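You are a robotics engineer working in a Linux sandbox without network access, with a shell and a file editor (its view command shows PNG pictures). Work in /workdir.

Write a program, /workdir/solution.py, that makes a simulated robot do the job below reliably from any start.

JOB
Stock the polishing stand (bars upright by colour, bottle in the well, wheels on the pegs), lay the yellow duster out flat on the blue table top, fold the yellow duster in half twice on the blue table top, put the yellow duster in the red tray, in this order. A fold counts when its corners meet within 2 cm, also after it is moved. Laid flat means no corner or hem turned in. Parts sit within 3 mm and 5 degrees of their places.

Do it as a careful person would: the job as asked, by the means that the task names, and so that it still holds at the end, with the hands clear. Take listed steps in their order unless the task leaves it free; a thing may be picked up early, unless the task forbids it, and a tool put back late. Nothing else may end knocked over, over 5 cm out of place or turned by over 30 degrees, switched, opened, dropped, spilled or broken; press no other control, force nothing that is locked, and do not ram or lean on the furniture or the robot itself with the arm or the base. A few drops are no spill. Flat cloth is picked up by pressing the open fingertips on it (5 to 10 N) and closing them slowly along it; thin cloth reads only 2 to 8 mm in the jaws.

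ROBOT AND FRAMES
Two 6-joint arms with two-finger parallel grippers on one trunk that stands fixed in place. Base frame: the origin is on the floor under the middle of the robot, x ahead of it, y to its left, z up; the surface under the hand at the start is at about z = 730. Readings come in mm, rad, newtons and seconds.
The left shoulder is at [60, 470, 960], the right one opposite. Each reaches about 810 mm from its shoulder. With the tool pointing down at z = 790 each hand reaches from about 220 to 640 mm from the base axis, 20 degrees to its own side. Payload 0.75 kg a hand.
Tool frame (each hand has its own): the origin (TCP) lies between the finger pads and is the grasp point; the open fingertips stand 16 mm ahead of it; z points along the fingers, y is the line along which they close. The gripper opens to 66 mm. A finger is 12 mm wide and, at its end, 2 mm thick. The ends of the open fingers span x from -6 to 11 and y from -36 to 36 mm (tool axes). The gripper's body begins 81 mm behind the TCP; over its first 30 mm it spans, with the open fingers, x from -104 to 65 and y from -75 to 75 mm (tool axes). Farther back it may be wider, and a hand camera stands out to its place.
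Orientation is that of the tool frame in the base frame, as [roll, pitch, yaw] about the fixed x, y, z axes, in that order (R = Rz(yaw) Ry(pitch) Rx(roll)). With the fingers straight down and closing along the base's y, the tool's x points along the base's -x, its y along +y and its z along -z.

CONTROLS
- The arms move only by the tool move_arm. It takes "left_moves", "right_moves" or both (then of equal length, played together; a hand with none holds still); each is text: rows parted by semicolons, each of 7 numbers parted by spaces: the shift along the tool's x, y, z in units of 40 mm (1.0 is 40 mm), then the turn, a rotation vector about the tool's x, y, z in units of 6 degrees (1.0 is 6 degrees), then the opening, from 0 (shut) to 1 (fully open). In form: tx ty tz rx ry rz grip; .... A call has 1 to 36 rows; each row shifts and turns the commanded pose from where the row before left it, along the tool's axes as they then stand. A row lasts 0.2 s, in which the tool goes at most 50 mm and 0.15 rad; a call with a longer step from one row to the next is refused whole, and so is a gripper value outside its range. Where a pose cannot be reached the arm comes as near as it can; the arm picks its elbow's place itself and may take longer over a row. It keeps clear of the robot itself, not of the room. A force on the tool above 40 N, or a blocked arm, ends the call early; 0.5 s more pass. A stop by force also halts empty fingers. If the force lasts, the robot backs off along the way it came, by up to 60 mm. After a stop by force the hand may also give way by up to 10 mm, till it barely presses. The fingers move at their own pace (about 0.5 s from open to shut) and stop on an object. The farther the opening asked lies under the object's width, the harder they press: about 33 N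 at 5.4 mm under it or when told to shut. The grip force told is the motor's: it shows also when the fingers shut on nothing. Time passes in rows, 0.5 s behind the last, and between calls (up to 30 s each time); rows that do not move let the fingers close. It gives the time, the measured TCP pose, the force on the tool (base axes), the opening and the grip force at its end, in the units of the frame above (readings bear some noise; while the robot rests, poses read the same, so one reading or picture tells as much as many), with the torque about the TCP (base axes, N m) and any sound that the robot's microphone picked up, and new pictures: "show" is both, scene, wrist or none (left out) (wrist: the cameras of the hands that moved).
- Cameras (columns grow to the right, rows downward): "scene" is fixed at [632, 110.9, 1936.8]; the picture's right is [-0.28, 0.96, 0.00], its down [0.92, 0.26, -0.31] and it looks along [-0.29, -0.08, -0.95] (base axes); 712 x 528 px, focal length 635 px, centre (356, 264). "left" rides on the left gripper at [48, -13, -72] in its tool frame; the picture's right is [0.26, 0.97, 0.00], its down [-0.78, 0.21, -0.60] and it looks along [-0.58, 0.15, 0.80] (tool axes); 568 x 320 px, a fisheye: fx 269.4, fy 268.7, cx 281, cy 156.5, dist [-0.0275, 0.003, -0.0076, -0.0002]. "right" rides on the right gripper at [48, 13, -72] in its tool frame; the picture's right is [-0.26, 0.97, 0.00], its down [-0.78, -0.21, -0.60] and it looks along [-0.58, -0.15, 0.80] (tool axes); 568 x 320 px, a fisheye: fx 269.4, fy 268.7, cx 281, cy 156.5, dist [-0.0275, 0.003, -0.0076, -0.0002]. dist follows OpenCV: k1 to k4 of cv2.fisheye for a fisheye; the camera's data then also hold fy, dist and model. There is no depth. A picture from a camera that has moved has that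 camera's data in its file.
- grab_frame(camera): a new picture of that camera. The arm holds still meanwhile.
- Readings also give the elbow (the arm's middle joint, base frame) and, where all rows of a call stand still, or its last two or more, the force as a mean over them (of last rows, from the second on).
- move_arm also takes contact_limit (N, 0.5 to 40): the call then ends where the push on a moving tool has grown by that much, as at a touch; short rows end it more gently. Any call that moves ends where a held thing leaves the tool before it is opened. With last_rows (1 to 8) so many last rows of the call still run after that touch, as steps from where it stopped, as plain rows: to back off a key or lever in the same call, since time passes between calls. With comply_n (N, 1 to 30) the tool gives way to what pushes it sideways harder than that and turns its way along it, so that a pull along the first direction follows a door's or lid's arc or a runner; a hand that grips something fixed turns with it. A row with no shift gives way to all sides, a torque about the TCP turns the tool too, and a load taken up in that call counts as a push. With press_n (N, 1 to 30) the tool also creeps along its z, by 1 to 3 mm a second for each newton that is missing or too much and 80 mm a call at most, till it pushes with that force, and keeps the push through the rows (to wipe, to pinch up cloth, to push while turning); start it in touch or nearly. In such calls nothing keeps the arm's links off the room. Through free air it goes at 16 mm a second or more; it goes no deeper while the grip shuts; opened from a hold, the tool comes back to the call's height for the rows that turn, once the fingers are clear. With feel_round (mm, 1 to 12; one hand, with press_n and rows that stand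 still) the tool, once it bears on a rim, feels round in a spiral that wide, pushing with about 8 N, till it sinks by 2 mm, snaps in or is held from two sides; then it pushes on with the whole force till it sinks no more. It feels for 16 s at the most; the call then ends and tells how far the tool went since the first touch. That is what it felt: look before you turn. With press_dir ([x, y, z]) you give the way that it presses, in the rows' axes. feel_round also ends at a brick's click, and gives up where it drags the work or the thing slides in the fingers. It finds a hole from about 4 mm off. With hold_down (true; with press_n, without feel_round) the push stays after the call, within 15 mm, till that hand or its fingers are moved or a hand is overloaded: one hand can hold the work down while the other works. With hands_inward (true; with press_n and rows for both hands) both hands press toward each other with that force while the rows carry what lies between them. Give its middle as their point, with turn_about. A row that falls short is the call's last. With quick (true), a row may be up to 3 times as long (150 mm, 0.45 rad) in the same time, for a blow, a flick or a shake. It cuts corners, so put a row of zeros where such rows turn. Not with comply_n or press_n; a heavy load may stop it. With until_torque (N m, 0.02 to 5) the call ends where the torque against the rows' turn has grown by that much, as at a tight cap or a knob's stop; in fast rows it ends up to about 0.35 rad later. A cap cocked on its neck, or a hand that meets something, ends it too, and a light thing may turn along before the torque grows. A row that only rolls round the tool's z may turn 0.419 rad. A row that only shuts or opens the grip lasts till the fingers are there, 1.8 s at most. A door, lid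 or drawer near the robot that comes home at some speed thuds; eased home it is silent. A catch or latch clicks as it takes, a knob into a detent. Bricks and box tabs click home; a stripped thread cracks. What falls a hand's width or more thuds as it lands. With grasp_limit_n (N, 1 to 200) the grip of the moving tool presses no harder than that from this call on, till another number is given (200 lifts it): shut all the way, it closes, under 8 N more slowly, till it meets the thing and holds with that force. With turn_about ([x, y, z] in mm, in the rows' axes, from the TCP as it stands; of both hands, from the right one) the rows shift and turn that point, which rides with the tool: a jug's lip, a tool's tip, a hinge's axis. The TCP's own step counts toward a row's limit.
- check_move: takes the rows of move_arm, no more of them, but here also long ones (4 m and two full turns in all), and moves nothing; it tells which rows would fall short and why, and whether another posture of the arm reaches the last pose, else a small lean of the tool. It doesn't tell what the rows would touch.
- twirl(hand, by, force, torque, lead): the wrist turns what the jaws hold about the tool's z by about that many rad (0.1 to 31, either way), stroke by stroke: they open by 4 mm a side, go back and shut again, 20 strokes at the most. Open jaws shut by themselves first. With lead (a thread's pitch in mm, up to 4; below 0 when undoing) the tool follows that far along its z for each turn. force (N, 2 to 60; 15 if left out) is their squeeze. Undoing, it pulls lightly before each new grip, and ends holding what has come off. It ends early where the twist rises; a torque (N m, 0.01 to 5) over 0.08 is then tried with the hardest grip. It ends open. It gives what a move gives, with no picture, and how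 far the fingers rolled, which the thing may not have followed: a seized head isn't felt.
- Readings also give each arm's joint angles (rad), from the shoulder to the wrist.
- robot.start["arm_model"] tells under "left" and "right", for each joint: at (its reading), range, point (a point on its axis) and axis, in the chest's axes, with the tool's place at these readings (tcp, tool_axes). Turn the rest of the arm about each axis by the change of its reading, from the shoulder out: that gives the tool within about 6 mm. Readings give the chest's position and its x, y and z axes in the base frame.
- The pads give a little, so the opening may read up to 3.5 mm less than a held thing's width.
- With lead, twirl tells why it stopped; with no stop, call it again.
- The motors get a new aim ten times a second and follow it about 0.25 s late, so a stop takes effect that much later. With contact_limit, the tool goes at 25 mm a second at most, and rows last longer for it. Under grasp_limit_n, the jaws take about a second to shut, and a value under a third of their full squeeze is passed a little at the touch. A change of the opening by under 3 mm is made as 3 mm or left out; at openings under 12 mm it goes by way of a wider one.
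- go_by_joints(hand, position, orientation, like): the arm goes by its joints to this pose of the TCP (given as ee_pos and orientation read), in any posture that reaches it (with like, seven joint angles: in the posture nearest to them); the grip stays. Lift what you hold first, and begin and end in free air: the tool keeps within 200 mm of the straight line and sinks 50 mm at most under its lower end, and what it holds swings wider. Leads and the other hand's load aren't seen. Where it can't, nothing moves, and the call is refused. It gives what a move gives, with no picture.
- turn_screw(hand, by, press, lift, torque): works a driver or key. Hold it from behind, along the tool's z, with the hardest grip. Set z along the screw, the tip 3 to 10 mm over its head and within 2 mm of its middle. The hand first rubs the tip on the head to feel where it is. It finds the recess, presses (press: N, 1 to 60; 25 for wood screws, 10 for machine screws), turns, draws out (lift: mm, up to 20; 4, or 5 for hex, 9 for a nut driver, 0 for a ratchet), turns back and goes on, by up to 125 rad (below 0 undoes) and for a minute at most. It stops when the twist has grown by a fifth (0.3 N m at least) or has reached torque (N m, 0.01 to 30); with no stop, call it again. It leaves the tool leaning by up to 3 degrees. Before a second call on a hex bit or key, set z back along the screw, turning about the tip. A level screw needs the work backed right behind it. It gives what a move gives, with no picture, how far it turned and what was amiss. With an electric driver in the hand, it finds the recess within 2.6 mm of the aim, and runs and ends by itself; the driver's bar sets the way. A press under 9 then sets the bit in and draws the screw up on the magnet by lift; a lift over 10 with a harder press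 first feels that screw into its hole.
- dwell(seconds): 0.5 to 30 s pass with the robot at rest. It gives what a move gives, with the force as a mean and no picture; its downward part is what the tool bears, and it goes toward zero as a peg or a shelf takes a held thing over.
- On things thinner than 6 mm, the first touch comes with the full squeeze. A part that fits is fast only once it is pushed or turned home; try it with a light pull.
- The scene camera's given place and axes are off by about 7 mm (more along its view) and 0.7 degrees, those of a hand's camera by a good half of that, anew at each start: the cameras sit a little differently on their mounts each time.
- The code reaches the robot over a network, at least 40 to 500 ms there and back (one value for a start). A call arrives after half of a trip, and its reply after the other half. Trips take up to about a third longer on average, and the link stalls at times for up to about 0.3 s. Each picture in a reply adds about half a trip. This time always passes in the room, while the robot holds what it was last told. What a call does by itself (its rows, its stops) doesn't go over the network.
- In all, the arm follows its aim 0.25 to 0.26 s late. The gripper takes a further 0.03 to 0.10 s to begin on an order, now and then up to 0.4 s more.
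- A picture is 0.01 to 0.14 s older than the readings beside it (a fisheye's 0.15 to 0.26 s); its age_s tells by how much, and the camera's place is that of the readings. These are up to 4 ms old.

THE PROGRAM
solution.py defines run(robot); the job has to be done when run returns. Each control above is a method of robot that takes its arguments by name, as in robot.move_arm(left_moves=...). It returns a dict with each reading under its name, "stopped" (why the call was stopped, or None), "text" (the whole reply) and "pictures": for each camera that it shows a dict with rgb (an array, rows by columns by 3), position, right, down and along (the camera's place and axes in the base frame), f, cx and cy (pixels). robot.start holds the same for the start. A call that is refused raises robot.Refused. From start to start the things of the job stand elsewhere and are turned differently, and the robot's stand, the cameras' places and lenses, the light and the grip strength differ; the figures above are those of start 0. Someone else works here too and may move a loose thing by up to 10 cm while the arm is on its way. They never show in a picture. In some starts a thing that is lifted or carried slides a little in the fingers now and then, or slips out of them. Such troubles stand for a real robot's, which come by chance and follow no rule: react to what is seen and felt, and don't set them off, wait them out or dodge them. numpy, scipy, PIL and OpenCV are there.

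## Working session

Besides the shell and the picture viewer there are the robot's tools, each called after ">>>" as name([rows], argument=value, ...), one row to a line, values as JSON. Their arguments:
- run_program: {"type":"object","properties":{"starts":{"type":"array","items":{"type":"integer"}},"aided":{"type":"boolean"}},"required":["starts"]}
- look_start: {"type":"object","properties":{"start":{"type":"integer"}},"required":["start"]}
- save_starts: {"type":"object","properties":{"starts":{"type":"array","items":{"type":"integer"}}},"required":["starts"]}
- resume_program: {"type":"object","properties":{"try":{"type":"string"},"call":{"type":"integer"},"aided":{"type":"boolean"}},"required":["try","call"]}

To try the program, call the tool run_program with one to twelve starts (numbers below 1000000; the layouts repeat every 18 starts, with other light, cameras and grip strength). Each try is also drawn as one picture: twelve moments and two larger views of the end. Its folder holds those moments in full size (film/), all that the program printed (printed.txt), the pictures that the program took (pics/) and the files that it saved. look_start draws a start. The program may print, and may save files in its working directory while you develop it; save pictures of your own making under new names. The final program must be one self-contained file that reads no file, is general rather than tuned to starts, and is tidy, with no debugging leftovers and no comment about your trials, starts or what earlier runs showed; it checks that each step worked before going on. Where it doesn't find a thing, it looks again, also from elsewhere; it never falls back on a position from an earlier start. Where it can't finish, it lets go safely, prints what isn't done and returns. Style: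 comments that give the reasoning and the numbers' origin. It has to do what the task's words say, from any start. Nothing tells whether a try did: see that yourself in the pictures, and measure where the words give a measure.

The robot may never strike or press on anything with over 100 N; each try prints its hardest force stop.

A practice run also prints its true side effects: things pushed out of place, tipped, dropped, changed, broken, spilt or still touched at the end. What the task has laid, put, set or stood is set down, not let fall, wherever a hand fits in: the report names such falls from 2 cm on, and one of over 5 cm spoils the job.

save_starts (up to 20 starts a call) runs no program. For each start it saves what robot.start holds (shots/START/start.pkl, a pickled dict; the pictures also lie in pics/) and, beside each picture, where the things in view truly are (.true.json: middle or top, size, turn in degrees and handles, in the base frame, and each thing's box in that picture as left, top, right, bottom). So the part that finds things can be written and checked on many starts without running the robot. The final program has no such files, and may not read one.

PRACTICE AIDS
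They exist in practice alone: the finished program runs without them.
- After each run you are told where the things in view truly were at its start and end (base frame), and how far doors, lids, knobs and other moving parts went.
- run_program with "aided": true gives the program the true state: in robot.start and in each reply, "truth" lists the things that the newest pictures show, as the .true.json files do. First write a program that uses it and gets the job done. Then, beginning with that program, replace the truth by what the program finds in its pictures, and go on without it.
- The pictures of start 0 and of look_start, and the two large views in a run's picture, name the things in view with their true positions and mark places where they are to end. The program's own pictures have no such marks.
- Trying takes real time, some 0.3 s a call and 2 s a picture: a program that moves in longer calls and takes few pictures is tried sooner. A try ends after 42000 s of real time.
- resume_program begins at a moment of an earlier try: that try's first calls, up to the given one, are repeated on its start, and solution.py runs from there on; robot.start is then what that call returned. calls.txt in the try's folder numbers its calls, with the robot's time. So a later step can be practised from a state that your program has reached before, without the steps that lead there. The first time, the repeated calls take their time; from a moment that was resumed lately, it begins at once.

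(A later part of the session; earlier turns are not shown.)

```bash
cd /workdir/sim; python3 - <<'E'
import json
for l in list(open('j6.log'))[:24]:
    r=json.loads(l); print(*[r[k] for k in 'k c lift z2 twist tension pitch speed extra inset2 la lb anew'.split()], r.get('line','').replace(', ',',')[2:90])
E
python3 e4.py j6 "[6]" "r.every=4; two(r,w,c,55,8,0,3,38,14,70,22,0,0,0); r.film=r.film[6:]" a 6
```

```text
8 18 45 14 0 0 38 25 70 12 30 25 0 
3 15 70 14 0 6 38 25 70 22 30 25 1  [[-51,-70,3],[-19,-73,1],[-27,-72,2],[-34,-76,3]] top 42 GAP [33 33] [ 96. 147.] t 19
4 16 70 8 0 0 38 14 70 12 0 0 0  [[-35,-86,1],[-36,-37,4],[97,-73,1],[77,-74,1]] top 77 GAP [119 119] [196. 145.] t 30
1 14 70 8 0 3 38 25 70 22 0 0 0  [[-58,-72,7],[-46,-70,1],[-56,-66,2],[-52,-74,5]] top 55 GAP [13 12] [119. 148.] t 41
4 16 55 8 0 6 20 14 30 22 30 25 0  [[-73,-61,1],[-72,-64,4],[-16,-83,1],[-54,-55,1]] top 52 GAP [61 61] [137. 149.] t 52
1 14 45 14 0 6 20 25 70 12 30 0 0  [[-71,-71,7],[-63,-76,1],[-74,-70,3],[-76,-70,5]] top 20 GAP [14 14] [148. 147.] t 61
5 16 55 14 25 6 38 14 70 12 30 25 1  [[-71,-74,1],[-4,-70,1],[-13,-65,1],[-43,-81,1]] top 60 GAP [67 67] [151. 147.] t 72
11 20 45 14 25 3 0 25 30 35 30 25 1  [[-72,-70,8],[-54,-78,1],[-70,-69,1],[-74,-69,3]] top 25 GAP [22 22] [145. 148.] t 85
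3 15 70 14 0 0 38 14 30 22 0 0 0  [[-71,-72,3],[-43,-62,1],[-51,-58,2],[-57,-75,1]] top 51 GAP [30 30] [140. 148.] t 96
6 17 70 14 0 0 0 14 30 22 0 0 1  [[-75,-69,1],[-74,-68,4],[-43,-79,1],[-47,-78,3]] top 33 GAP [33 33] [147. 151.] t 109
11 20 70 8 0 0 38 14 70 22 0 0 0  [[77,-1,1],[68,71,11],[70,73,2],[76,13,1]] top 28 GAP [74 74] [150. 145.] t 120
0 14 45 14 0 0 20 25 30 12 30 25 1 
10 20 55 8 0 6 38 14 30 22 30 0 0  [[74,-85,1],[71,-88,3],[65,-8,1],[58,-16,1]] top 76 GAP [80 80] [146. 176.] t 139
9 18 45 8 0 3 0 25 30 12 30 0 1  [[72,-72,8],[74,-64,1],[71,-71,3],[72,-74,5]] top 21 GAP [11 10] [146. 146.] t 150
3 15 55 8 0 0 0 14 30 12 0 25 0  [[77,-68,8],[67,-69,1],[65,-77,3],[73,-76,5]] top 25 GAP [16 15] [150. 149.] t 160
8 18 70 14 0 6 0 25 30 12 30 0 0  [[67,-78,4],[75,-67,6],[72,-64,1],[58,-79,2]] top 38 GAP [22 21] [149. 149.] t 171
9 18 55 8 25 0 20 14 30 35 30 0 0  [[-67,-77,9],[-70,-70,1],[-77,-67,3],[-75,-73,7]] top 23 GAP [16 15] [150. 149.] t 180
7 17 45 8 25 6 38 25 70 12 0 25 1  [[-67,-94,32],[111,-66,17],[109,-74,1],[-49,-94,1]] top 67 GAP [(18,8),(36,18)] [228. 1
3 15 45 14 0 6 38 14 30 35 30 25 1  [[-90,-76,1],[-14,-63,1],[-25,-56,2],[-51,-92,1]] top 32 GAP [77 77] [181. 150.] t 199
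4 16 70 14 25 0 0 14 30 35 30 25 1  [[-67,-73,1],[-88,-54,1],[-11,-81,1],[-18,-80,4]] top 43 GAP [82 82] [157. 148.] t 211
11 20 55 8 25 3 38 14 30 35 30 0 1  [[94,-49,1],[71,8,1],[67,-1,2],[92,-29,1]] top 49 GAP [62 62] [146. 166.] t 220
4 16 55 14 0 0 38 25 70 22 0 0 0  [[-18,-105,1],[-88,-63,1],[63,-72,1],[8,-47,1]] top 59 GAP [98 98] [176. 145.] t 229
3 15 45 14 25 0 38 14 70 12 30 0 0  [[-3,-101,1],[-61,-70,1],[-69,-68,3],[-70,-74,5]] top 41 GAP [74 74] [144. 147.] t 239
2 15 55 14 0 0 38 25 30 22 0 0 0  [[72,-125,1],[60,-60,5],[68,37,1],[43,14,1]] top 58 GAP [98 98] [142. 250.] t 247
{'c': 17, 'yld': 45, 'mut': 0.74, 'muc': 0.74, 'b': 0.2, 'turn': 0, 'k': 6}
   path -0.27 120.55
= end [[-28, -80, 1], [-101, -45, 1], [82, -85, 1], [50, -56, 1]] top 65 GAP [110 110] [206. 149.] t 11
```

View /workdir/v/a.png

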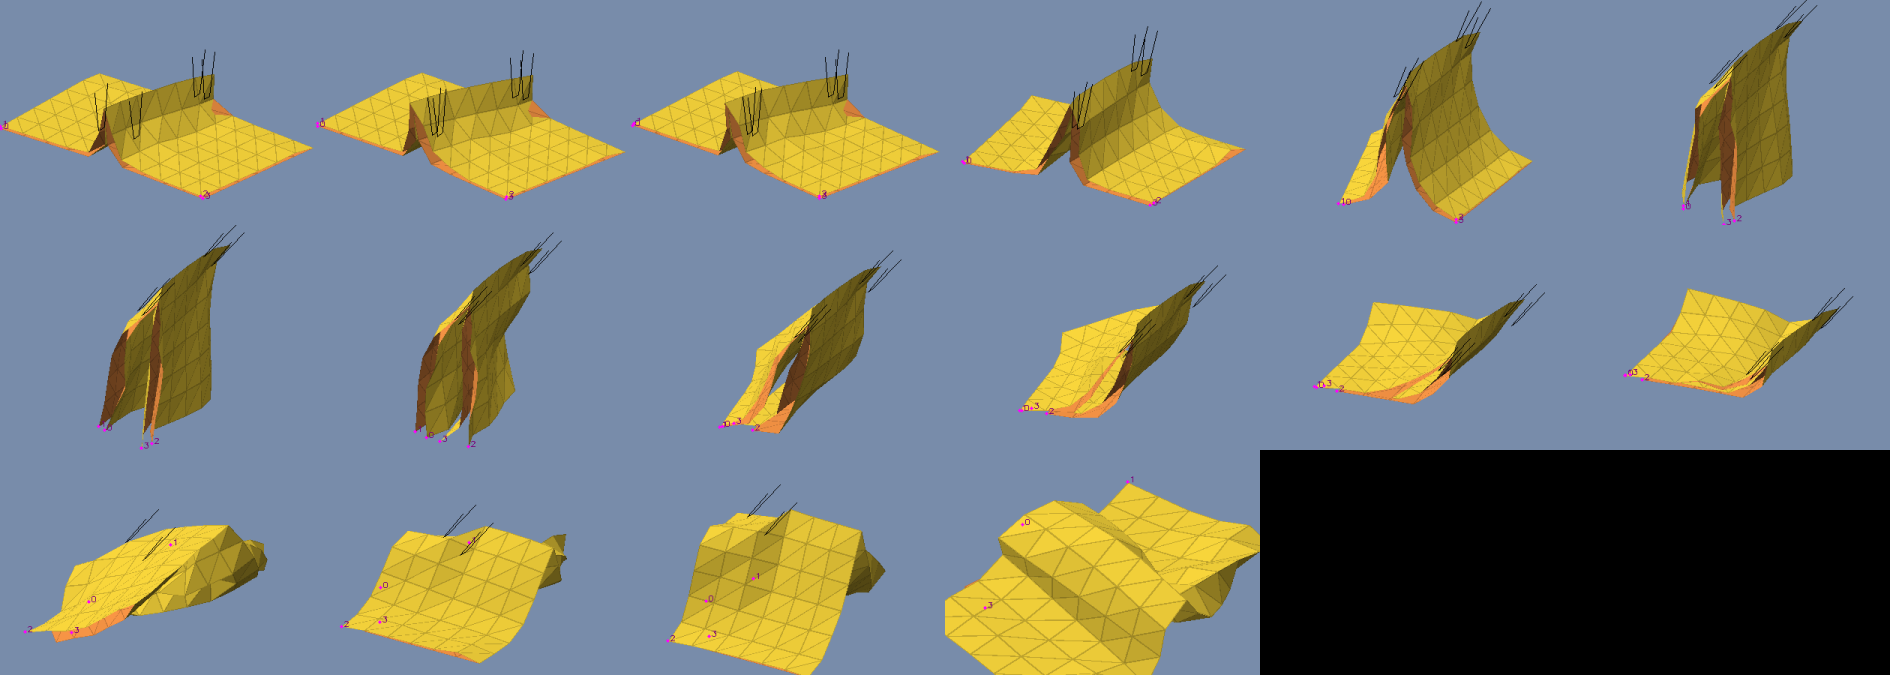

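```bash
cd /workdir/sim; mv j5.log j5a.log; rm j6.log; python3 - <<'E'
s=open('sweep.py').read()
s=s.replace("def hung(","def slip_off(w,arms,way,far): r=w.rig; r.s.P['air']=60; r.park(); r.s.row({},0.2); r.s.P['air']=.5\ndef hung(")
open('sweep.py','w').write(s)
s=open('j5.py').read()
s=s.replace("pitch=pick(10,38,70),speed=pick(18,30,45),extra=pick(30,70)","pitch=pick(38,60,80),speed=pick(18,30),extra=pick(70,110)").replace("lean2=pick(0,0,30,50)","lean2=pick(0,0,35)").replace("part=pick(.42,.5,.58)","part=pick(.46,.5,.54)")
open('j5.py','w').write(s)
s=open('j6.py').read()
s=s.replace("extra=pick(30,70)","extra=pick(50,90)")
open('j6.py','w').write(s)
E
python3 e4.py j6 "[6]" "two(r,w,c,55,8,0,3,38,14,70,22,0,0,0)" a 6; (python3 sweep.py j5 530 2>err1.txt & sleep 3; python3 sweep.py j6 520 2>err2.txt; wait); cat err1.txt err2.txt | tail -3; python3 an.py j5 | grep -v -E "^(muc|yld)"; python3 an.py j6| grep -v -E "^(muc|yld)"
```

```text
{'c': 17, 'yld': 45, 'mut': 0.74, 'muc': 0.74, 'b': 0.2, 'turn': 0, 'k': 6}
   path -0.27 129.94
= end [[67, -79, 5], [74, -68, 7], [74, -62, 1], [66, -78, 2]] top 40 GAP [19 18] [148. 152.] t 8
59 median 19.3 ok 0.53 lost 0
c       14..15: 27 38% | 15..16: 27 33% | 16..18: 19 51% | 18..20: 15 70%
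mut     0.58..0.66: 22 47% | 0.66..0.74: 18 58% | 0.74..0.83: 23 41% | 0.83..0.88: 16 58%
turn    0: 22 46% | 1: 17 57%
lift    45: 18 57% | 55: 23 36% | 70: 14 63%
z2      8: 21 46% | 14: 18 58%
part    0.46: 16 66% | 0.5: 19 50% | 0.54: 21 48%
lean2   0: 19 53% | 35: 19 50%
early   0: 20 50% | 1: 18 56%
pitch   38: 18 70% | 60: 27 36% | 80: 16 55%
speed   18: 17 61% | 30: 28 40%
extra   70: 20 51% | 110: 19 53%
58 median 37.9 ok 0.38 lost 6
c       14..15: 38 42% | 15..16: 44 40% | 16..18: 22 43% | 18..20: 36 25%
mut     0.58..0.64: 47 25% | 0.64..0.73: 26 37% | 0.73..0.815: 22 47% | 0.815..0.88: 20 53%
turn    0: 61 22% | 1: 15 55%
lift    45: 57 23% | 55: 44 41% | 70: 23 45%
z2      8: 45 32% | 14: 30 42%
twist   0: 25 43% | 25: 52 26%
tension 0: 16 52% | 3: 22 47% | 6: 51 11%
pitch   0: 31 22% | 20: 20 52% | 38: 49 35%
speed   14: 52 38% | 25: 30 37%
extra   50: 44 33% | 90: 31 41%
inset2  12: 40 32% | 22: 30 47% | 35: 44 36%
la      0: 28 36% | 30: 44 40%
lb      0: 16 56% | 25: 79 17%
anew    0: 22 48% | 1: 53 30%
```

```bash
cd /workdir/sim; python3 - <<'E'
import json
for l in list(open('j6.log')):
    r=json.loads(l)
    if r['lb']==0 and r['tension']<6: print(*[r[k] for k in 'k c lift z2 twist tension pitch speed extra inset2 la anew'.split()], r.get('line','').replace(', ',',')[2:78])
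print()
for l in list(open('j5.log')):
    r=json.loads(l)
    if r['g3']>20 and r['c']>15: print(*[r[k] for k in 'k c lift z2 part lean2 early pitch speed extra'.split()], r.get('line','').replace(', ',',')[2:78])
E
```

```text
9 18 45 14 25 3 38 14 90 22 0 0  [[73,-70,7],[74,-65,1],[67,-75,3],[71,-77,5]] top 18 GAP [12 11] [146. 150.
4 16 45 14 25 0 0 14 90 22 0 0  [[74,-72,5],[75,-69,7],[73,-60,1],[69,-69,3]] top 28 GAP [12 12] [148. 145.
9 18 55 14 0 3 20 25 90 22 0 0  [[74,-71,7],[72,-62,1],[66,-74,2],[73,-74,4]] top 22 GAP [14 14] [147. 148.
8 18 55 14 0 0 0 14 90 12 0 0  [[69,-75,3],[73,-69,6],[75,-54,1],[64,-73,1]] top 36 GAP [22 22] [147. 147.
7 17 55 8 0 0 38 14 90 12 30 1  [[94,-42,1],[63,-65,1],[59,-76,2],[67,-79,4]] top 32 GAP [49 49] [160. 156.
6 17 70 8 0 0 38 14 90 12 0 0  [[73,-74,5],[75,-70,8],[73,-61,1],[71,-72,3]] top 22 GAP [13 13] [148. 147.
0 14 45 14 0 3 0 14 90 12 30 1  [[69,-76,5],[78,-69,7],[69,-66,1],[65,-75,3]] top 36 GAP [15 14] [152. 149.
3 15 55 8 0 3 20 25 50 35 30 1  [[74,-70,7],[72,-61,1],[64,-73,2],[73,-74,4]] top 23 GAP [15 14] [147. 147.
5 16 55 14 0 0 20 25 90 22 0 1  [[73,-70,8],[75,-63,1],[71,-74,3],[72,-75,5]] top 20 GAP [13 13] [147. 149.
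5 16 70 14 0 0 38 14 50 12 0 0  [[72,-71,7],[62,-65,1],[69,-73,3],[71,-75,5]] top 29 GAP [14 13] [145. 148.
2 15 55 8 25 3 20 25 90 22 30 0  [[73,-72,4],[74,-69,7],[75,-57,1],[70,-69,2]] top 42 GAP [16 15] [147. 144.
1 14 70 14 0 0 0 25 50 12 0 0  [[75,-70,6],[66,-61,1],[61,-72,2],[74,-74,3]] top 27 GAP [16 15] [150. 146.
8 18 70 8 0 0 20 25 50 35 30 1  [[71,-75,4],[72,-71,7],[75,-60,1],[70,-72,2]] top 23 GAP [15 15] [147. 147.
2 15 55 14 25 3 20 14 90 22 30 0  [[72,-74,4],[74,-69,7],[75,-59,1],[68,-72,2]] top 30 GAP [16 15] [147. 145.
1 14 70 8 0 0 20 25 90 35 30 1  [[74,-69,8],[74,-69,1],[72,-76,3],[72,-75,5]] top 16 GAP [9 8] [147. 149.] 
4 16 55 14 0 3 20 25 90 35 30 1  [[69,-75,4],[72,-71,6],[77,-57,1],[68,-74,1]] top 28 GAP [20 20] [147. 147.
2 15 70 14 25 3 38 25 90 22 0 0  [[75,-72,6],[87,-28,7],[72,-63,1],[70,-73,3]] top 36 GAP [49 48] [149. 146.
1 14 70 8 25 3 38 25 50 12 0 0  [[79,-66,7],[64,-70,1],[61,-78,3],[72,-76,4]] top 29 GAP [22 21] [153. 150.
0 14 45 14 25 0 0 14 50 22 30 1  [[73,-84,1],[73,-83,4],[45,-9,1],[6,-42,1]] top 45 GAP [80 80] [146. 168.] 
1 14 70 8 0 3 20 25 90 12 0 0  [[75,-70,7],[70,-65,1],[68,-73,3],[74,-74,5]] top 21 GAP [10 10] [148. 148.

7 17 55 8 0.54 0 0 80 18 110  [[71,-70,6],[50,-69,1],[64,-78,1],[64,-80,3]] top 49 GAP [21 20] [143. 151.
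5 16 55 8 0.5 0 1 80 18 110  [[66,-70,5],[41,-68,1],[83,-59,1],[65,-76,2]] top 33 GAP [43 43] [143. 148.
5 16 55 8 0.46 0 1 80 30 110  [[69,-70,2],[59,-68,1],[34,-80,4],[57,-82,3]] top 46 GAP [36 36] [141. 150.
5 16 55 14 0.54 35 1 38 18 70  [[72,-71,6],[49,-67,1],[60,-76,1],[66,-77,3]] top 34 GAP [23 23] [144. 148.
5 16 45 8 0.54 35 0 60 18 110  [[73,-70,5],[46,-68,1],[66,-74,1],[67,-77,3]] top 29 GAP [27 27] [145. 149.
8 18 70 8 0.54 0 0 60 30 70  [[68,-72,3],[69,-67,6],[45,-53,3],[68,-68,1]] top 48 GAP [30 30] [135. 145.
8 18 55 8 0.54 0 0 60 30 70  [[68,-75,3],[69,-71,6],[84,-52,1],[70,-71,1]] top 34 GAP [28 28] [150. 147.
7 17 70 14 0.54 0 0 38 30 70  [[72,-68,3],[52,-61,1],[15,-71,3],[71,-73,1]] top 34 GAP [57 57] [144. 148.
10 20 45 14 0.5 35 1 38 18 110  [[67,-76,3],[69,-71,6],[77,-58,1],[63,-75,1]] top 33 GAP [22 22] [148. 148.
9 18 45 14 0.5 35 1 80 30 110  [[71,-70,6],[51,-72,1],[71,-73,1],[67,-77,4]] top 48 GAP [20 20] [143. 150.
4 16 55 14 0.5 0 0 60 18 70  [[69,-77,1],[74,-66,3],[27,-60,1],[42,-52,1]] top 38 GAP [47 47] [145. 150.
8 18 55 14 0.54 0 1 60 18 110  [[69,-74,5],[70,-71,7],[81,-56,1],[79,-66,3]] top 25 GAP [22 22] [151. 147.
4 16 45 8 0.5 0 1 60 30 70  [[66,-74,3],[69,-70,8],[70,-20,1],[65,-73,1]] top 31 GAP [54 54] [146. 146.
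5 16 55 8 0.54 0 1 80 18 70  [[71,-68,5],[19,-66,1],[58,-80,1],[59,-82,3]] top 52 GAP [52 52] [142. 152.
11 20 70 8 0.46 0 0 80 18 110  [[73,-69,6],[28,-55,1],[75,-64,1],[72,-72,1]] top 29 GAP [48 48] [146. 147.
5 16 45 8 0.46 35 0 60 18 70  [[72,-70,5],[45,-69,1],[63,-74,1],[66,-77,3]] top 34 GAP [27 27] [144. 148.
8 18 55 8 0.5 0 0 60 30 70  [[75,-60,2],[89,-30,1],[18,-84,4],[64,-61,1]] top 40 GAP [89 89] [149. 146.
```

```bash
cd /workdir; cat dev/t34.py; cat dev/off.py; sed -n 1,110p src/20_vision.py; grep -n "def viewpoint" -A22 src/*.py
```

```text
from off import *
def hp(v):
    g=np.log(v.rgb@np.array([.3,.4,.3],np.float32)+8); return cv2.GaussianBlur(g,(0,0),0.7)-cv2.GaussianBlur(g,(0,0),2.5)
def sweep(a,b,hs,win=4):
    A,B=hp(a),hp(b); pix=np.indices(a.clear.shape)[::-1].transpose(1,2,0); out=[]
    bl=lambda x: cv2.GaussianBlur(x,(0,0),win)
    for h in hs:
        px=b.project(a.lift(pix,h)).astype(np.float32); W=cv2.remap(B,px[...,0],px[...,1],cv2.INTER_LINEAR)
        out.append(bl(A*W)/np.sqrt(bl(A*A)*bl(W*W)+1e-12))
    out=np.array(out); return hs[out.argmax(0)],out.max(0)
ims=[]
for p,q in [('036_start0/v311','036_start0/v316'),('036_start0/v326','036_start0/v331'),('031_start0/v272','031_start0/v274')]:
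    a,b=load('/workdir/runs/%s.pkl'%p),load('/workdir/runs/%s.pkl'%q)
    H,C=sweep(a,b,np.arange(-6,30,0.5)); y=a.painted('yellow')
    print(p,a.pose.p,b.pose.p,np.percentile(C[y],[25,50,75]).round(2).tolist(),hp(a)[grown(y,-8)].std(),hp(a)[20:80,100:200].std())
    ims+=[img(a),img(b),cv2.applyColorMap(np.clip((H+6)*7,0,255).astype(np.uint8),cv2.COLORMAP_TURBO)[...,::-1]*(C>0.4)[...,None]]
show(ims,3)
from lib import *
import lib,pickle,glob,sys
sys.path.insert(0,'/workdir')
from mont import mont
np.set_printoptions(suppress=True,precision=1,linewidth=220)
def load(f):
    d=pickle.load(open(f,'rb'));L=d['lens']
    pic=dict(rgb=d['rgb'],f=L['focal'][0],fy=L['focal'][1],cx=L['centre'][0],cy=L['centre'][1],dist=L['dist'])
    v=View(pic,Pose(d['p'],d['R']));v.clear=np.unpackbits(d['clear'])[:v.clear.size].reshape(v.clear.shape)>0;v.reference=d['ref'];v.d=d;v.name=d['name'];v.truth=d['truth']
    v.hands={k:Pose(p,R) for k,(p,R,w) in d['hands'].items()}
    return v
def img(v,s=1): return cv2.resize(v.rgb.astype(np.uint8),None,fx=s,fy=s,interpolation=cv2.INTER_CUBIC)
def dots(im,px,s=1,c=(255,0,255),r=1):
    for u in np.atleast_2d(px):
        if abs(u).max()<5000: cv2.circle(im,tuple(((u+.5)*s-.5).round().astype(int).tolist()),r,c,-1)
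    return im
def show(ims,cols=2,s=1,labels=None,out='/workdir/v/a.png'): mont(ims,cols,s,out,labels)
# ---------------------------------------------------------------- cameras and edge fitting

class Lens:
    """Maps between a camera's own frame and its pixels (pinhole, or OpenCV's fisheye)."""

    def __init__(self, picture):
        self.focal = np.array([picture["f"], picture.get("fy", picture["f"])])
        self.centre = np.array([picture["cx"], picture["cy"]], float)
        self.dist = picture.get("dist")

    def stretch(self, angle):
        return np.polyval([*self.dist[::-1], 1.0], angle * angle)

    def pixels(self, X):
        if self.dist is None:
            return X[..., :2] / X[..., 2:] * self.focal + self.centre
        radius = np.hypot(X[..., 0], X[..., 1]) + 1e-9
        angle = np.minimum(np.arctan2(radius, X[..., 2]), 1.4)      # the model turns back beyond 80 degrees
        return X[..., :2] * (angle * self.stretch(angle) / radius)[..., None] * self.focal + self.centre

    def rays(self, pixels):
        m = (np.asarray(pixels, float) - self.centre) / self.focal
        if self.dist is None:
            return unit(np.concatenate([m, np.ones_like(m[..., :1])], -1))
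        radius = norm(m) + 1e-9
        angle = radius
        for _ in range(6):
            angle = radius / self.stretch(angle)
        return np.concatenate([m * (np.sin(angle) / radius)[..., None], np.cos(angle)[..., None]], -1)


def given_pose(picture):
    axes = np.array([picture["right"], picture["down"], picture["along"]], float).T
    return Pose(picture["position"], Rotation.from_matrix(axes).as_matrix())


class View:
    """A picture with its camera's pose; `clear` marks the pixels that nothing of the robot covers."""

    def __init__(self, picture, pose):
        self.picture, self.rgb = picture, np.asarray(picture["rgb"], np.float32)
        self.lens, self.pose = Lens(picture), pose
        self.clear = np.ones(self.rgb.shape[:2], bool)
        self.blur, self.blurred = None, None
        smooth = cv2.GaussianBlur(self.rgb, (0, 0), 0.7)
        logs = np.log(smooth + 4)
        self.light = smooth.mean(2)
        self.chroma = np.dstack([logs[..., 0] - logs[..., 1], logs[..., 2] - logs[..., 1]])

    def project(self, points, pose=None):
        pose = pose or self.pose
        return self.lens.pixels((np.asarray(points, float) - pose.p) @ pose.R)

    def lift(self, pixels, height):
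        """The points `height` over the table that show at these pixels."""
        rays = self.lens.rays(pixels) @ self.pose.R.T
        return self.pose.p + rays * (TABLE_Z + height - self.pose.p[2]) / np.minimum(rays[..., 2:], -1e-3)

    def spots(self, height=0.0):
        """The same for every pixel of the picture."""
        return self.lift(np.indices(self.clear.shape)[::-1].transpose(1, 2, 0), height)

    def colours(self, pixels, blur=0.6):
        if blur != self.blur:
            self.blur, self.blurred = blur, cv2.GaussianBlur(self.rgb, (0, 0), blur)
        where = [pixels[..., 1], pixels[..., 0]]
        return np.stack([map_coordinates(self.blurred[..., k], where, order=1, mode="nearest") for k in range(3)], -1)

    def shows(self, pixels, border=3):
        rows, columns = self.clear.shape
        x, y = np.rint(pixels[..., 0]).astype(int), np.rint(pixels[..., 1]).astype(int)
        inside = (x >= border) & (x < columns - border) & (y >= border) & (y < rows - border)
        return inside & self.clear[y.clip(0, rows - 1), x.clip(0, columns - 1)]

    def silhouette(self, points):
        """Mask of the convex body that the points span."""
        mask = np.zeros(self.clear.shape, np.uint8)
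        pixels = np.clip(self.project(points), -2000, 2000)
        cv2.fillConvexPoly(mask, cv2.convexHull(np.rint(pixels * 8).astype(np.int32)), 1, shift=3)
        return mask > 0

    def cover(self, points, margin=2):
        self.clear = self.clear & ~grown(self.silhouette(points), margin)

    def table_chroma(self, region):
        """The blue top is the commonest bluish thing in a region of the table: take that colour."""
        chroma = self.chroma[region & self.clear]
        bluish = chroma[:, 1] - chroma[:, 0]
        low, high = np.percentile(bluish, (60, 92))
        return np.median(chroma[(bluish >= low) & (bluish <= high)], 0)

    def painted(self, colour):
        """Mask of one colour. Its limits lie between the clusters of log(R/G) and log(B/G), taken
        against the blue top's own, which cancels the light's and the camera's cast."""
        u, v = (self.chroma - self.reference).transpose(2, 0, 1)
        if colour == "blue":
            mask = (v - u > 0.24) & (u < -0.1)
        elif colour == "green":
            mask = (u < -0.15) & (v < -0.3)
        elif colour == "brown":
            mask = (u > 0.42) & (u < 0.8) & (v < -0.55 * u) & (v > -1.25 * u)
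        elif colour == "red":
            mask = (u > 0.65) & (v > -0.55 * u)
        elif colour == "yellow":
            mask = (v < -0.55) & (u > 0.1) & (v < -1.5 * u)
        else:
            mask = (np.hypot(u - 0.19, v + 0.22) < 0.16)        # grey or white
        return mask & (self.light > 22) & self.clear


src/30_world.py:250:    def viewpoint(self, arm, target, yaw, lean, lowest=150.0):
src/30_world.py-251-        """The nearest pose in reach whose camera has `target` in the free part of its picture."""
src/30_world.py-252-        R = hand_turn(yaw, lean)
src/30_world.py-253-        sight = R @ unit(np.array([-0.4, -0.08 * np.sign(self.given[arm.name].p[1]), 0.92]))
src/30_world.py-254-        for distance in range(150, 560, 20):
src/30_world.py-255-            pose = Pose(target - distance * sight - R @ self.given[arm.name].p, R)
src/30_world.py-256-            if (pose.p[2] > TABLE_Z + lowest and arm.room(pose) > 0.03 and pose.p[0] > PLATFORM_X + 60
src/30_world.py-257-                    and pose.p[0] < self.table.p[0] + TABLE_HALF[0] - 150):
src/30_world.py-258-                return pose
src/30_world.py-259-        return None
src/30_world.py-260-
src/30_world.py-261-    def calibrate(self):
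src/30_world.py-262-        self.park()
src/30_world.py-263-        if not any(self.find_table_and_stand(self.look()) for _ in range(3)):
src/30_world.py-264-            raise Failed("the stand and the table were not found")
src/30_world.py-265-        # Views of the stand that differ in heading and lean separate the joints' errors;
src/30_world.py-266-        # views along the table's edges carry the fit into the rest of the left arm's work space.
src/30_world.py-267-        plans = {self.right: [(0, 0), (50, 10), (-45, 0), (80, 25), (10, -20), (25, 30)],
src/30_world.py-268-                 self.left: [(-55, 20), (-85, 30), (-30, 35), (-110, 20), (-65, 40)]}
src/30_world.py-269-        for arm, turns in plans.items():
src/30_world.py-270-            views, seen = [], 0
src/30_world.py-271-            for yaw, lean in turns:
src/30_world.py-272-                pose = self.viewpoint(arm, self.stand.p, yaw * DEG, lean * DEG)
```

```bash
cd /workdir; cat >> dev/folds.py <<'E'
def survey(w, cloth, tag=''):
    middle, ahead, size = cloth.frame(); a = w.left; ns = []
    for k, (x, y) in enumerate(((45, 10), (45, -25), (45, -60))):
        pose = tips_at(at(middle + x * ahead + y * left_of(ahead), 75), angle_of(ahead), -5 * DEG)
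        w.fly(a, pose, opening=66) if not k else w.go(a, pose)
        ns.append(w.look(a).number)
    note('SURVEY', tag, ns)
def dabs(w, cloth, spots=((-36, -55), (12, -55)), span=24, force=4):
    middle, ahead, size = cloth.frame(); a = w.left
    for k, (x, y) in enumerate(spots):
        pose = tips_at(at(middle + x * ahead + y * left_of(ahead), 0), angle_of(ahead) - np.pi / 2)
        w.fly(a, pose.raised(45), opening=span) if not k else w.go(a, pose.raised(45))
        w.go(a, pose.raised(14), speed=10); w.press(a, force, 9); note('dab', tips(a)[2] - 730, a.force)
        w.go(a, pose.raised(45), speed=15)
E
cat > dev/queue.txt <<'E'
f2r(w,c,inset=12,lift=70,z1=28,z2=14,part=.46,hang=132); c=rel(w,'f2r'); survey(w,c); dabs(w,c); survey(w,c); c=rel(w,'dabs'); t6(w,c,inset=73); c=rel(w,'tray')
f2r(w,c,inset=12,lift=70,z1=28,z2=14,part=.42,hang=136); c=rel(w,'f2r'); survey(w,c); dabs(w,c); survey(w,c); c=rel(w,'dabs'); t6(w,c,inset=73); c=rel(w,'tray')
E
./b.sh main_k5
```

```text
(no output)
```

>>> resume_program(try="109_start54", call=252, aided=true)

```text
start 54: the program ran to its end; ended at 630 s after 57 calls; force stops 0; side effects: none; picture: runs/116_start54/film.png
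truly, at the start (base frame, mm): compound bar middle [380.0, -221.0, 766.0], turned -118.0 degrees; compound bar middle [386.0, -277.0, 766.0], turned 44.0 degrees; compound bar middle [316.0, 28.0, 766.0], turned 109.0 degrees; felt wheel middle [332.0, -69.0, 739.0], turned 58.0 degrees; felt wheel middle [305.0, -216.0, 739.0], turned 76.0 degrees; felt wheel middle [303.0, -331.0, 739.0], turned 110.0 degrees; polish bottle middle [433.0, -380.0, 770.0], turned -48.0 degrees; yellow duster middle [505.0, 97.0, 750.0], its own corners [[527.0, 59.0, 731.0], [508.0, -37.0, 733.0], [458.0, 104.0, 799.0], [561.0, 197.0, 731.0]], 30% lying open; blue table top top [492.0, 80.0, 730.0], turned 90.0 degrees; red tray top [450.0, 375.0, 734.0], turned 90.0 degrees; red tray middle [450.0, 375.0, 742.0], turned -90.0 degrees
truly, at the end (base frame, mm): compound bar middle [562.0, -142.0, 774.0], turned -90.0 degrees; compound bar middle [563.0, -202.0, 774.0], turned 90.0 degrees; compound bar middle [563.0, -261.0, 774.0], turned 90.0 degrees; felt wheel middle [500.0, -230.0, 747.0], turned 13.0 degrees; felt wheel middle [500.0, -146.0, 747.0], turned 49.0 degrees; felt wheel middle [500.0, -314.0, 747.0], turned 102.0 degrees; polish bottle middle [561.0, -330.0, 778.0], turned -6.0 degrees; yellow duster middle [448.0, 382.0, 738.0], its own corners [[516.0, 303.0, 738.0], [507.0, 301.0, 736.0], [516.0, 315.0, 735.0], [519.0, 316.0, 740.0]], 27% lying open; blue table top top [492.0, 80.0, 730.0], turned 90.0 degrees; red tray top [450.0, 375.0, 734.0], turned 90.0 degrees; brown spares box left lid wing middle [332.0, -685.0, 731.0], turned to 0.0 degrees (shut 90.0, open 0.0); white tray middle [192.0, 682.0, 740.0], turned 0.0 degrees; brown spares box lid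 middle [428.0, -688.0, 731.0], turned to 0.0 degrees (shut 90.0, open 0.0); brown spares box lid flap middle [428.0, -586.0, 731.0], turned to 0.0 degrees (shut 90.0, open 0.0); brown spares box left back ear middle [322.0, -795.0, 731.0], turned to 0.0 degrees (shut 90.0, open 0.0); brown spares box back wall middle [428.0, -795.0, 731.0], turned to -0.0 degrees (shut 90.0, open 0.0)
truly, parts that move: brown spares box left lid wing turns from 90 (shut) to 0 (open) degrees: 0 at the start, 0 to 0 on the way, 0 at the end; brown spares box lid flap turns from 90 (shut) to 0 (open) degrees: 0 at the start, 0 to 0 on the way, 0 at the end; brown spares box lid turns from 90 (shut) to 0 (open) degrees: 0 at the start, 0 to 0 on the way, 0 at the end; brown spares box left back ear turns from 90 (shut) to 0 (open) degrees: 0 at the start, 0 to 0 on the way, 0 at the end; brown spares box back wall turns from 90 (shut) to 0 (open) degrees: -0 at the start, -0 to -0 on the way, -0 at the end; brown spares box right lid wing turns from 90 (shut) to 0 (open) degrees: 0 at the start, 0 to 0 on the way, 0 at the end
```

>>> resume_program(try="109_start54", call=252, aided=true)

```text
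start 54: the program ran to its end; ended at 634 s after 57 calls; force stops 0; side effects: none; picture: runs/117_start54/film.png
truly, at the start (base frame, mm): compound bar middle [380.0, -221.0, 766.0], turned -118.0 degrees; compound bar middle [386.0, -277.0, 766.0], turned 44.0 degrees; compound bar middle [316.0, 28.0, 766.0], turned 109.0 degrees; felt wheel middle [332.0, -69.0, 739.0], turned 58.0 degrees; felt wheel middle [305.0, -216.0, 739.0], turned 76.0 degrees; felt wheel middle [303.0, -331.0, 739.0], turned 110.0 degrees; polish bottle middle [433.0, -380.0, 770.0], turned -48.0 degrees; yellow duster middle [505.0, 97.0, 750.0], its own corners [[527.0, 59.0, 731.0], [508.0, -37.0, 733.0], [458.0, 104.0, 799.0], [561.0, 197.0, 731.0]], 30% lying open; blue table top top [492.0, 80.0, 730.0], turned 90.0 degrees; red tray top [450.0, 375.0, 734.0], turned 90.0 degrees; red tray middle [450.0, 375.0, 742.0], turned -90.0 degrees
truly, at the end (base frame, mm): compound bar middle [562.0, -142.0, 774.0], turned -90.0 degrees; compound bar middle [563.0, -202.0, 774.0], turned 90.0 degrees; compound bar middle [563.0, -261.0, 774.0], turned 90.0 degrees; felt wheel middle [500.0, -230.0, 747.0], turned 13.0 degrees; felt wheel middle [500.0, -146.0, 747.0], turned 49.0 degrees; felt wheel middle [500.0, -314.0, 747.0], turned 102.0 degrees; polish bottle middle [561.0, -330.0, 778.0], turned -6.0 degrees; yellow duster middle [450.0, 384.0, 738.0], its own corners [[519.0, 306.0, 738.0], [505.0, 305.0, 736.0], [522.0, 317.0, 736.0], [521.0, 322.0, 740.0]], 27% lying open; blue table top top [492.0, 80.0, 730.0], turned 90.0 degrees; red tray top [450.0, 375.0, 734.0], turned 90.0 degrees; brown spares box left lid wing middle [332.0, -685.0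, 731.0], turned to 0.0 degrees (shut 90.0, open 0.0); white tray middle [192.0, 682.0, 740.0], turned 0.0 degrees; brown spares box lid middle [428.0, -688.0, 731.0], turned to 0.0 degrees (shut 90.0, open 0.0); brown spares box lid flap middle [428.0, -586.0, 731.0], turned to 0.0 degrees (shut 90.0, open 0.0); brown spares box left back ear middle [322.0, -795.0, 731.0], turned to 0.0 degrees (shut 90.0, open 0.0); brown spares box back wall middle [428.0, -795.0, 731.0], turned to -0.0 degrees (shut 90.0, open 0.0)
truly, parts that move: brown spares box left lid wing turns from 90 (shut) to 0 (open) degrees: 0 at the start, 0 to 0 on the way, 0 at the end; brown spares box lid flap turns from 90 (shut) to 0 (open) degrees: 0 at the start, 0 to 0 on the way, 0 at the end; brown spares box lid turns from 90 (shut) to 0 (open) degrees: 0 at the start, 0 to 0 on the way, 0 at the end; brown spares box left back ear turns from 90 (shut) to 0 (open) degrees: 0 at the start, 0 to 0 on the way, 0 at the end; brown spares box back wall turns from 90 (shut) to 0 (open) degrees: -0 at the start, -0 to -0 on the way, -0 at the end; brown spares box right lid wing turns from 90 (shut) to 0 (open) degrees: 0 at the start, 0 to 0 on the way, 0 at the end
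```

```bash
cd /workdir; dev/o.sh 2 | grep -v -E "ruck|free| at |scoop|JOB"
```

```text
23:51
runs/116_start54
[258 pinched left [-1.2  0.5  2.1] [-1.3  4.3  9.7] 2.90
[264 held 4.00 [340.4  88.2 742. ]
[266 hang [[374,74,24],[369,87,28],[380,86,36],[378,70,35]] top 196.00
[268 down [[393,40,5],[381,41,2],[395,58,1],[398,52,7]] top 42.00
[273 = f2r [[77,-77,5],[65,-79,2],[75,-59,1],[79,-64,7]] top 20 GAP [23 23] [149. 153.] short 9 fill 0.997 -14 None
[279 SURVEY  [275,277,279]
[282 dab 4.96 [-1.1  2.6  9.7]
[286 dab 5.13 [-1.1  2.6 10.1]
[293 SURVEY  [289,291,293]
[295 = dabs [[76,-78,5],[64,-79,2],[74,-60,1],[78,-65,7]] top 17 GAP [22 22] [149. 154.] short 9 fill 0.995 -12 None
[302 held 5.40
[304 over [[529,278,8],[520,276,6],[528,290,5],[530,292,10]] top 83.00
[309 = tray [[76,-79,8],[67,-81,6],[76,-67,5],[79,-66,10]] top 23 GAP [20 19] [150. 154.] short 8 fill 0.999 -2 None
runs/117_start54
[258 pinched left [0.7 0.2 2.3] [-2.7  3.5  8. ] 3.60
[264 held 3.20 [334.   90.9 741. ]
[266 hang [[387,67,31],[367,82,35],[382,85,42],[386,67,47]] top 202.00
[268 down [[400,39,3],[385,44,1],[405,57,1],[398,54,6]] top 39.00
[273 = f2r [[76,-79,3],[61,-77,2],[78,-61,1],[74,-63,6]] top 27 GAP [24 24] [147. 158.] short 9 fill 0.989 -9 None
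[279 SURVEY  [275,277,279]
[282 dab 4.59 [-1.3  3.4 10.8]
[286 dab 5.08 [-4.2  6.7  8.9]
[293 SURVEY  [289,291,293]
[295 = dabs [[76,-79,3],[61,-76,1],[78,-61,1],[75,-63,6]] top 20 GAP [22 22] [148. 158.] short 7 fill 0.989 -8 None
[302 held 4.70
[304 over [[529,277,8],[515,276,7],[530,290,6],[529,294,9]] top 88.00
[309 = tray [[74,-81,8],[60,-82,6],[77,-70,6],[76,-65,10]] top 26 GAP [24 23] [147. 156.] short 8 fill 0.993 0 None
```

```bash
cd /workdir; cat > dev/hm.py <<'E'
"""python3 dev/hm.py run:n,n,n ... height maps"""
from off import *
def grain(v):
    g=np.log(v.rgb@np.array([.2,.5,.3],np.float32)+8); return cv2.GaussianBlur(g,(0,0),0.7)-cv2.GaussianBlur(g,(0,0),2.2)
def relief(views,centre,half=95,res=0.7,hs=np.arange(-4,44,1.0),win=4):
    g=np.arange(-half,half,res); XY=np.dstack(np.meshgrid(centre[0]+g,centre[1]+g,indexing='ij')); G=[np.dstack([grain(v).clip(-.04,.04),grown(v.painted('yellow'),-1)]).astype(np.float32) for v in views]; bl=lambda x: cv2.GaussianBlur(x,(0,0),win/res); S=[]
    for h in hs:
        P=np.dstack([XY,np.full(XY.shape[:2],730+h)]); W=[cv2.remap(a,v.project(P).astype(np.float32),None,cv2.INTER_LINEAR) for a,v in zip(G,views)]; num=den=0
        for a,b in itertools.combinations(W,2): m=a[...,1]*b[...,1]; num=num+a[...,0]*b[...,0]*m; den=den+(a[...,0]**2+b[...,0]**2)/2*m
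        S.append(bl(num)/(bl(den)+2e-6))
    S=np.array(S); return XY,hs[S.argmax(0)],S.max(0)
if __name__=='__main__':
  ims=[]
  for arg in sys.argv[1:]:
    run,ns=arg.split(':'); V=[load('/workdir/runs/%s/v%03d.pkl'%(run,int(n))) for n in ns.split(',')]; t=[t for t in V[0].truth if t['name']=='yellow duster'][0]
    XY,H,S=relief(V,t['middle']); print(arg,np.percentile(S[60:-60,60:-60],[10,50,90]).round(2).tolist())
    im=(cv2.applyColorMap(np.clip((H+2)*8,0,255).astype(np.uint8),cv2.COLORMAP_TURBO)[...,::-1]*(S>0.3)[...,None]).astype(np.uint8).copy()
    dots(im,((np.array(t['own_corners'])[:,:2]-XY[0,0])/0.7)[:,::-1],r=2); ims.append(np.hstack([img(V[len(V)//2])[::-1,::-1],cv2.resize(im,(320,320))]))
  show(ims,2,0.9)
E
python3 dev/hm.py 116_start54:275,277,279 116_start54:289,291,293 117_start54:275,277,279 117_start54:289,291,293
```

```text
Traceback (most recent call last):
  File "/workdir/dev/hm.py", line 16, in <module>
    XY,H,S=relief(V,t['middle']); print(arg,np.percentile(S[60:-60,60:-60],[10,50,90]).round(2).tolist())
                    ~^^^^^^^^^^
KeyError: 'middle'
```

View /workdir/v/a.png

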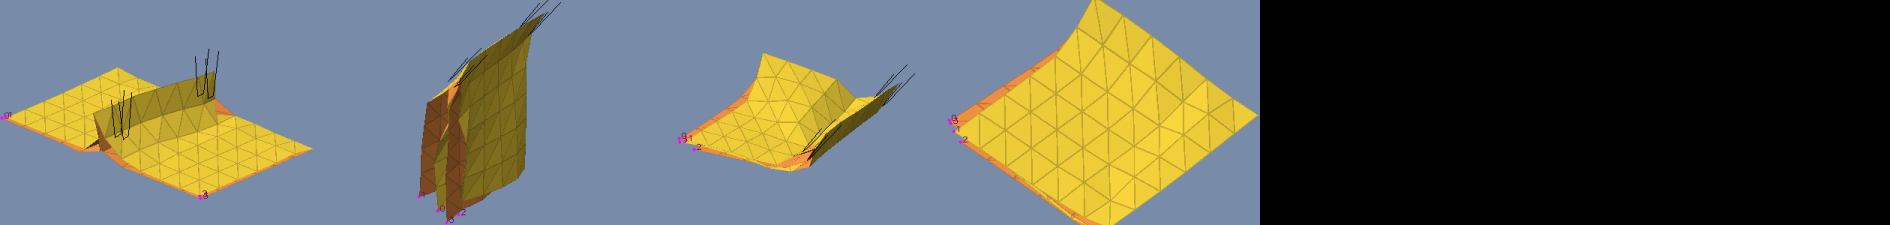

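```bash
cd /workdir; sed -i "s/t\['middle'\]/np.mean(t['own_corners'],0)[:2]+(-65,72)/" dev/hm.py; python3 dev/hm.py 116_start54:275,277,279 116_start54:289,291,293 117_start54:275,277,279 117_start54:289,291,293
```

```text
116_start54:275,277,279 [0.0, 0.45, 0.57]
116_start54:289,291,293 [0.0, 0.44, 0.55]
117_start54:275,277,279 [0.0, 0.5, 0.6]
117_start54:289,291,293 [0.0, 0.48, 0.59]
```

View /workdir/v/a.png

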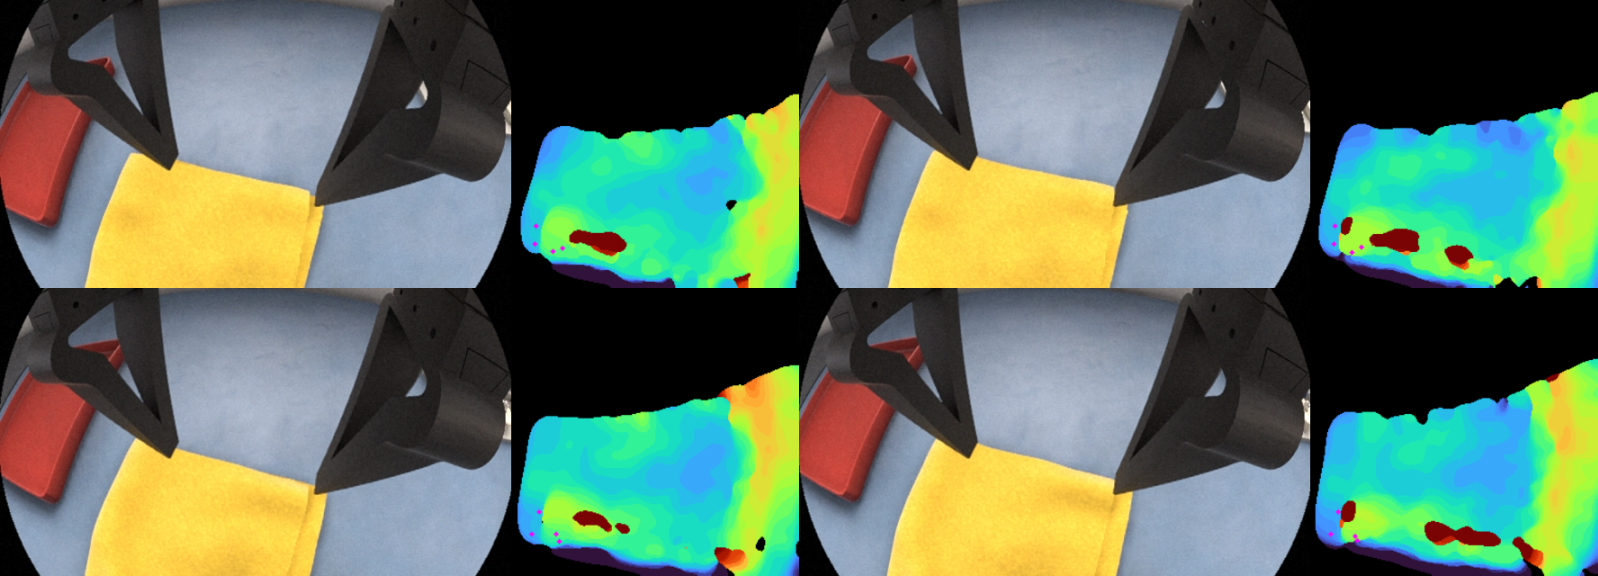

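```bash
cd /workdir; cat >> dev/folds.py <<'E'
def f2s(w, cloth, inset=12, back=15, lift=85, pull=0, z1=35, z2=11, again=0, part=0.5, hang=124, pitch=38, sweep=70, speed=18, **k):
    middle, ahead, size = cloth.frame(); along = left_of(ahead); a = w.left
    centre, depth = cloth.chord(middle, ahead, 24)
    C = cloth.chord(centre - (depth / 2 - 25) * ahead, along, 12)[0] - (25 - inset) * ahead
    h = angle_of(ahead) / DEG; M = C + (part * depth - inset + pull * 0.5) * ahead; widths = closing(66, 7)
    w.pinch(a, tips_at(at(C, 0), h * DEG, 0), 46)
    glide(w, a, [(*(C + pull * ahead), lift, h, back, 0), (*(C + pull * 0.5 * ahead), z1, h, back * 0.3, 0)], 12); peek(w, 'ruck')
    w.hold_still({a: [30, 66]}, 2); glide(w, a, [(*M, z1, h, 0, 0), (*M, z2, h, 0, 0)], 12, False)
    w.hold_still({a: widths}, len(widths), grasp_limit_n=200); note('held', a.width, tips(a)); w.check_hold(a)
    if again:
        glide(w, a, [(*M, again, h, 0, 0), (*M, 28, h, 0, 0)], 12); w.hold_still({a: [30, 66]}, 2); glide(w, a, [(*M, z2, h, 0, 0)], 12, False); peek(w, 'again')
        w.hold_still({a: widths}, len(widths), grasp_limit_n=200); note('held', a.width, tips(a)); w.check_hold(a)
    lay2(w, a, h, hang, pitch, sweep, 10, speed, **k)
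E
python3 - <<'E'
s=open('/workdir/dev/folds.py').read()
s=s.replace("((45, 10), (45, -25), (45, -60))","((10, 10), (10, -25), (10, -60))").replace("left_of(ahead), 75), angle_of(ahead), -5 * DEG)","left_of(ahead), 85), angle_of(ahead), -5 * DEG)")
s=s.replace("a.pose.moved(np.r_[22 * way, 8]), a.pose.moved(np.r_[40 * way, 40])","a.pose.moved(np.r_[36 * way, 8]), a.pose.moved(np.r_[50 * way, 40])")
open('/workdir/dev/folds.py','w').write(s)
E
sed -i "s/grown(v.painted('yellow'),-1)/grown(v.painted('yellow'),-3)/" dev/hm.py
cat > sim/j7.py <<'E'
def unhand(w,a,way): slip_off(w,[a],way,0)
def job(r,w,c,P):
    a=dict(lift=pick(78,90),pull=pick(-30,-15,0,15),back=pick(0,15,30),part=pick(.44,.5,.56),pitch=pick(25,45),speed=pick(12,20),hang=118)
    if rng.random()<.35: a.update(lift=55,z1=25,again=pick(60,75))
    P.update(a); P.setdefault('again',0); f2s(w,c,**a)
E
(cd sim; nohup python3 sweep.py j7 1500 2>err1.txt >/dev/null &)
cat > dev/queue.txt <<'E'
f2s(w,c,lift=85,pull=-15,back=15); c=rel(w,'f2'); survey(w,c); t6(w,c,inset=73); c=rel(w,'tray')
f2s(w,c,lift=55,z1=25,again=68); c=rel(w,'f2'); survey(w,c); t6(w,c,inset=73); c=rel(w,'tray')
E
./b.sh main_k5
```

```text
(no output)
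```

>>> resume_program(try="109_start54", call=252, aided=true)

```text
start 54: the program ran to its end; ended at 537 s after 11 calls; force stops 0; side effects: none; picture: runs/118_start54/film.png
truly, at the start (base frame, mm): compound bar middle [380.0, -221.0, 766.0], turned -118.0 degrees; compound bar middle [386.0, -277.0, 766.0], turned 44.0 degrees; compound bar middle [316.0, 28.0, 766.0], turned 109.0 degrees; felt wheel middle [332.0, -69.0, 739.0], turned 58.0 degrees; felt wheel middle [305.0, -216.0, 739.0], turned 76.0 degrees; felt wheel middle [303.0, -331.0, 739.0], turned 110.0 degrees; polish bottle middle [433.0, -380.0, 770.0], turned -48.0 degrees; yellow duster middle [505.0, 97.0, 750.0], its own corners [[527.0, 59.0, 731.0], [508.0, -37.0, 733.0], [458.0, 104.0, 799.0], [561.0, 197.0, 731.0]], 30% lying open; blue table top top [492.0, 80.0, 730.0], turned 90.0 degrees; red tray top [450.0, 375.0, 734.0], turned 90.0 degrees; red tray middle [450.0, 375.0, 742.0], turned -90.0 degrees
truly, at the end (base frame, mm): compound bar middle [562.0, -142.0, 774.0], turned -90.0 degrees; compound bar middle [563.0, -202.0, 774.0], turned 90.0 degrees; compound bar middle [563.0, -261.0, 774.0], turned 90.0 degrees; felt wheel middle [500.0, -230.0, 747.0], turned 13.0 degrees; felt wheel middle [500.0, -146.0, 747.0], turned 49.0 degrees; felt wheel middle [500.0, -314.0, 747.0], turned 102.0 degrees; polish bottle middle [561.0, -330.0, 778.0], turned -6.0 degrees; yellow duster middle [314.0, 85.0, 736.0], its own corners [[366.0, -22.0, 731.0], [385.0, 193.0, 731.0], [387.0, 192.0, 732.0], [369.0, -18.0, 731.0]], 35% lying open; blue table top top [492.0, 80.0, 730.0], turned 90.0 degrees; red tray top [450.0, 375.0, 734.0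], turned 90.0 degrees; brown spares box left lid wing middle [332.0, -685.0, 731.0], turned to 0.0 degrees (shut 90.0, open 0.0); brown spares box lid middle [428.0, -688.0, 731.0], turned to 0.0 degrees (shut 90.0, open 0.0); brown spares box lid flap middle [428.0, -586.0, 731.0], turned to 0.0 degrees (shut 90.0, open 0.0); brown spares box left back ear middle [322.0, -795.0, 731.0], turned to 0.0 degrees (shut 90.0, open 0.0); red tray middle [450.0, 375.0, 742.0], turned -90.0 degrees; brown spares box back wall middle [428.0, -795.0, 731.0], turned to -0.0 degrees (shut 90.0, open 0.0)
truly, parts that move: brown spares box left lid wing turns from 90 (shut) to 0 (open) degrees: 0 at the start, 0 to 0 on the way, 0 at the end; brown spares box lid flap turns from 90 (shut) to 0 (open) degrees: 0 at the start, 0 to 0 on the way, 0 at the end; brown spares box lid turns from 90 (shut) to 0 (open) degrees: 0 at the start, 0 to 0 on the way, 0 at the end; brown spares box left back ear turns from 90 (shut) to 0 (open) degrees: 0 at the start, 0 to 0 on the way, 0 at the end; brown spares box back wall turns from 90 (shut) to 0 (open) degrees: -0 at the start, -0 to -0 on the way, -0 at the end
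```

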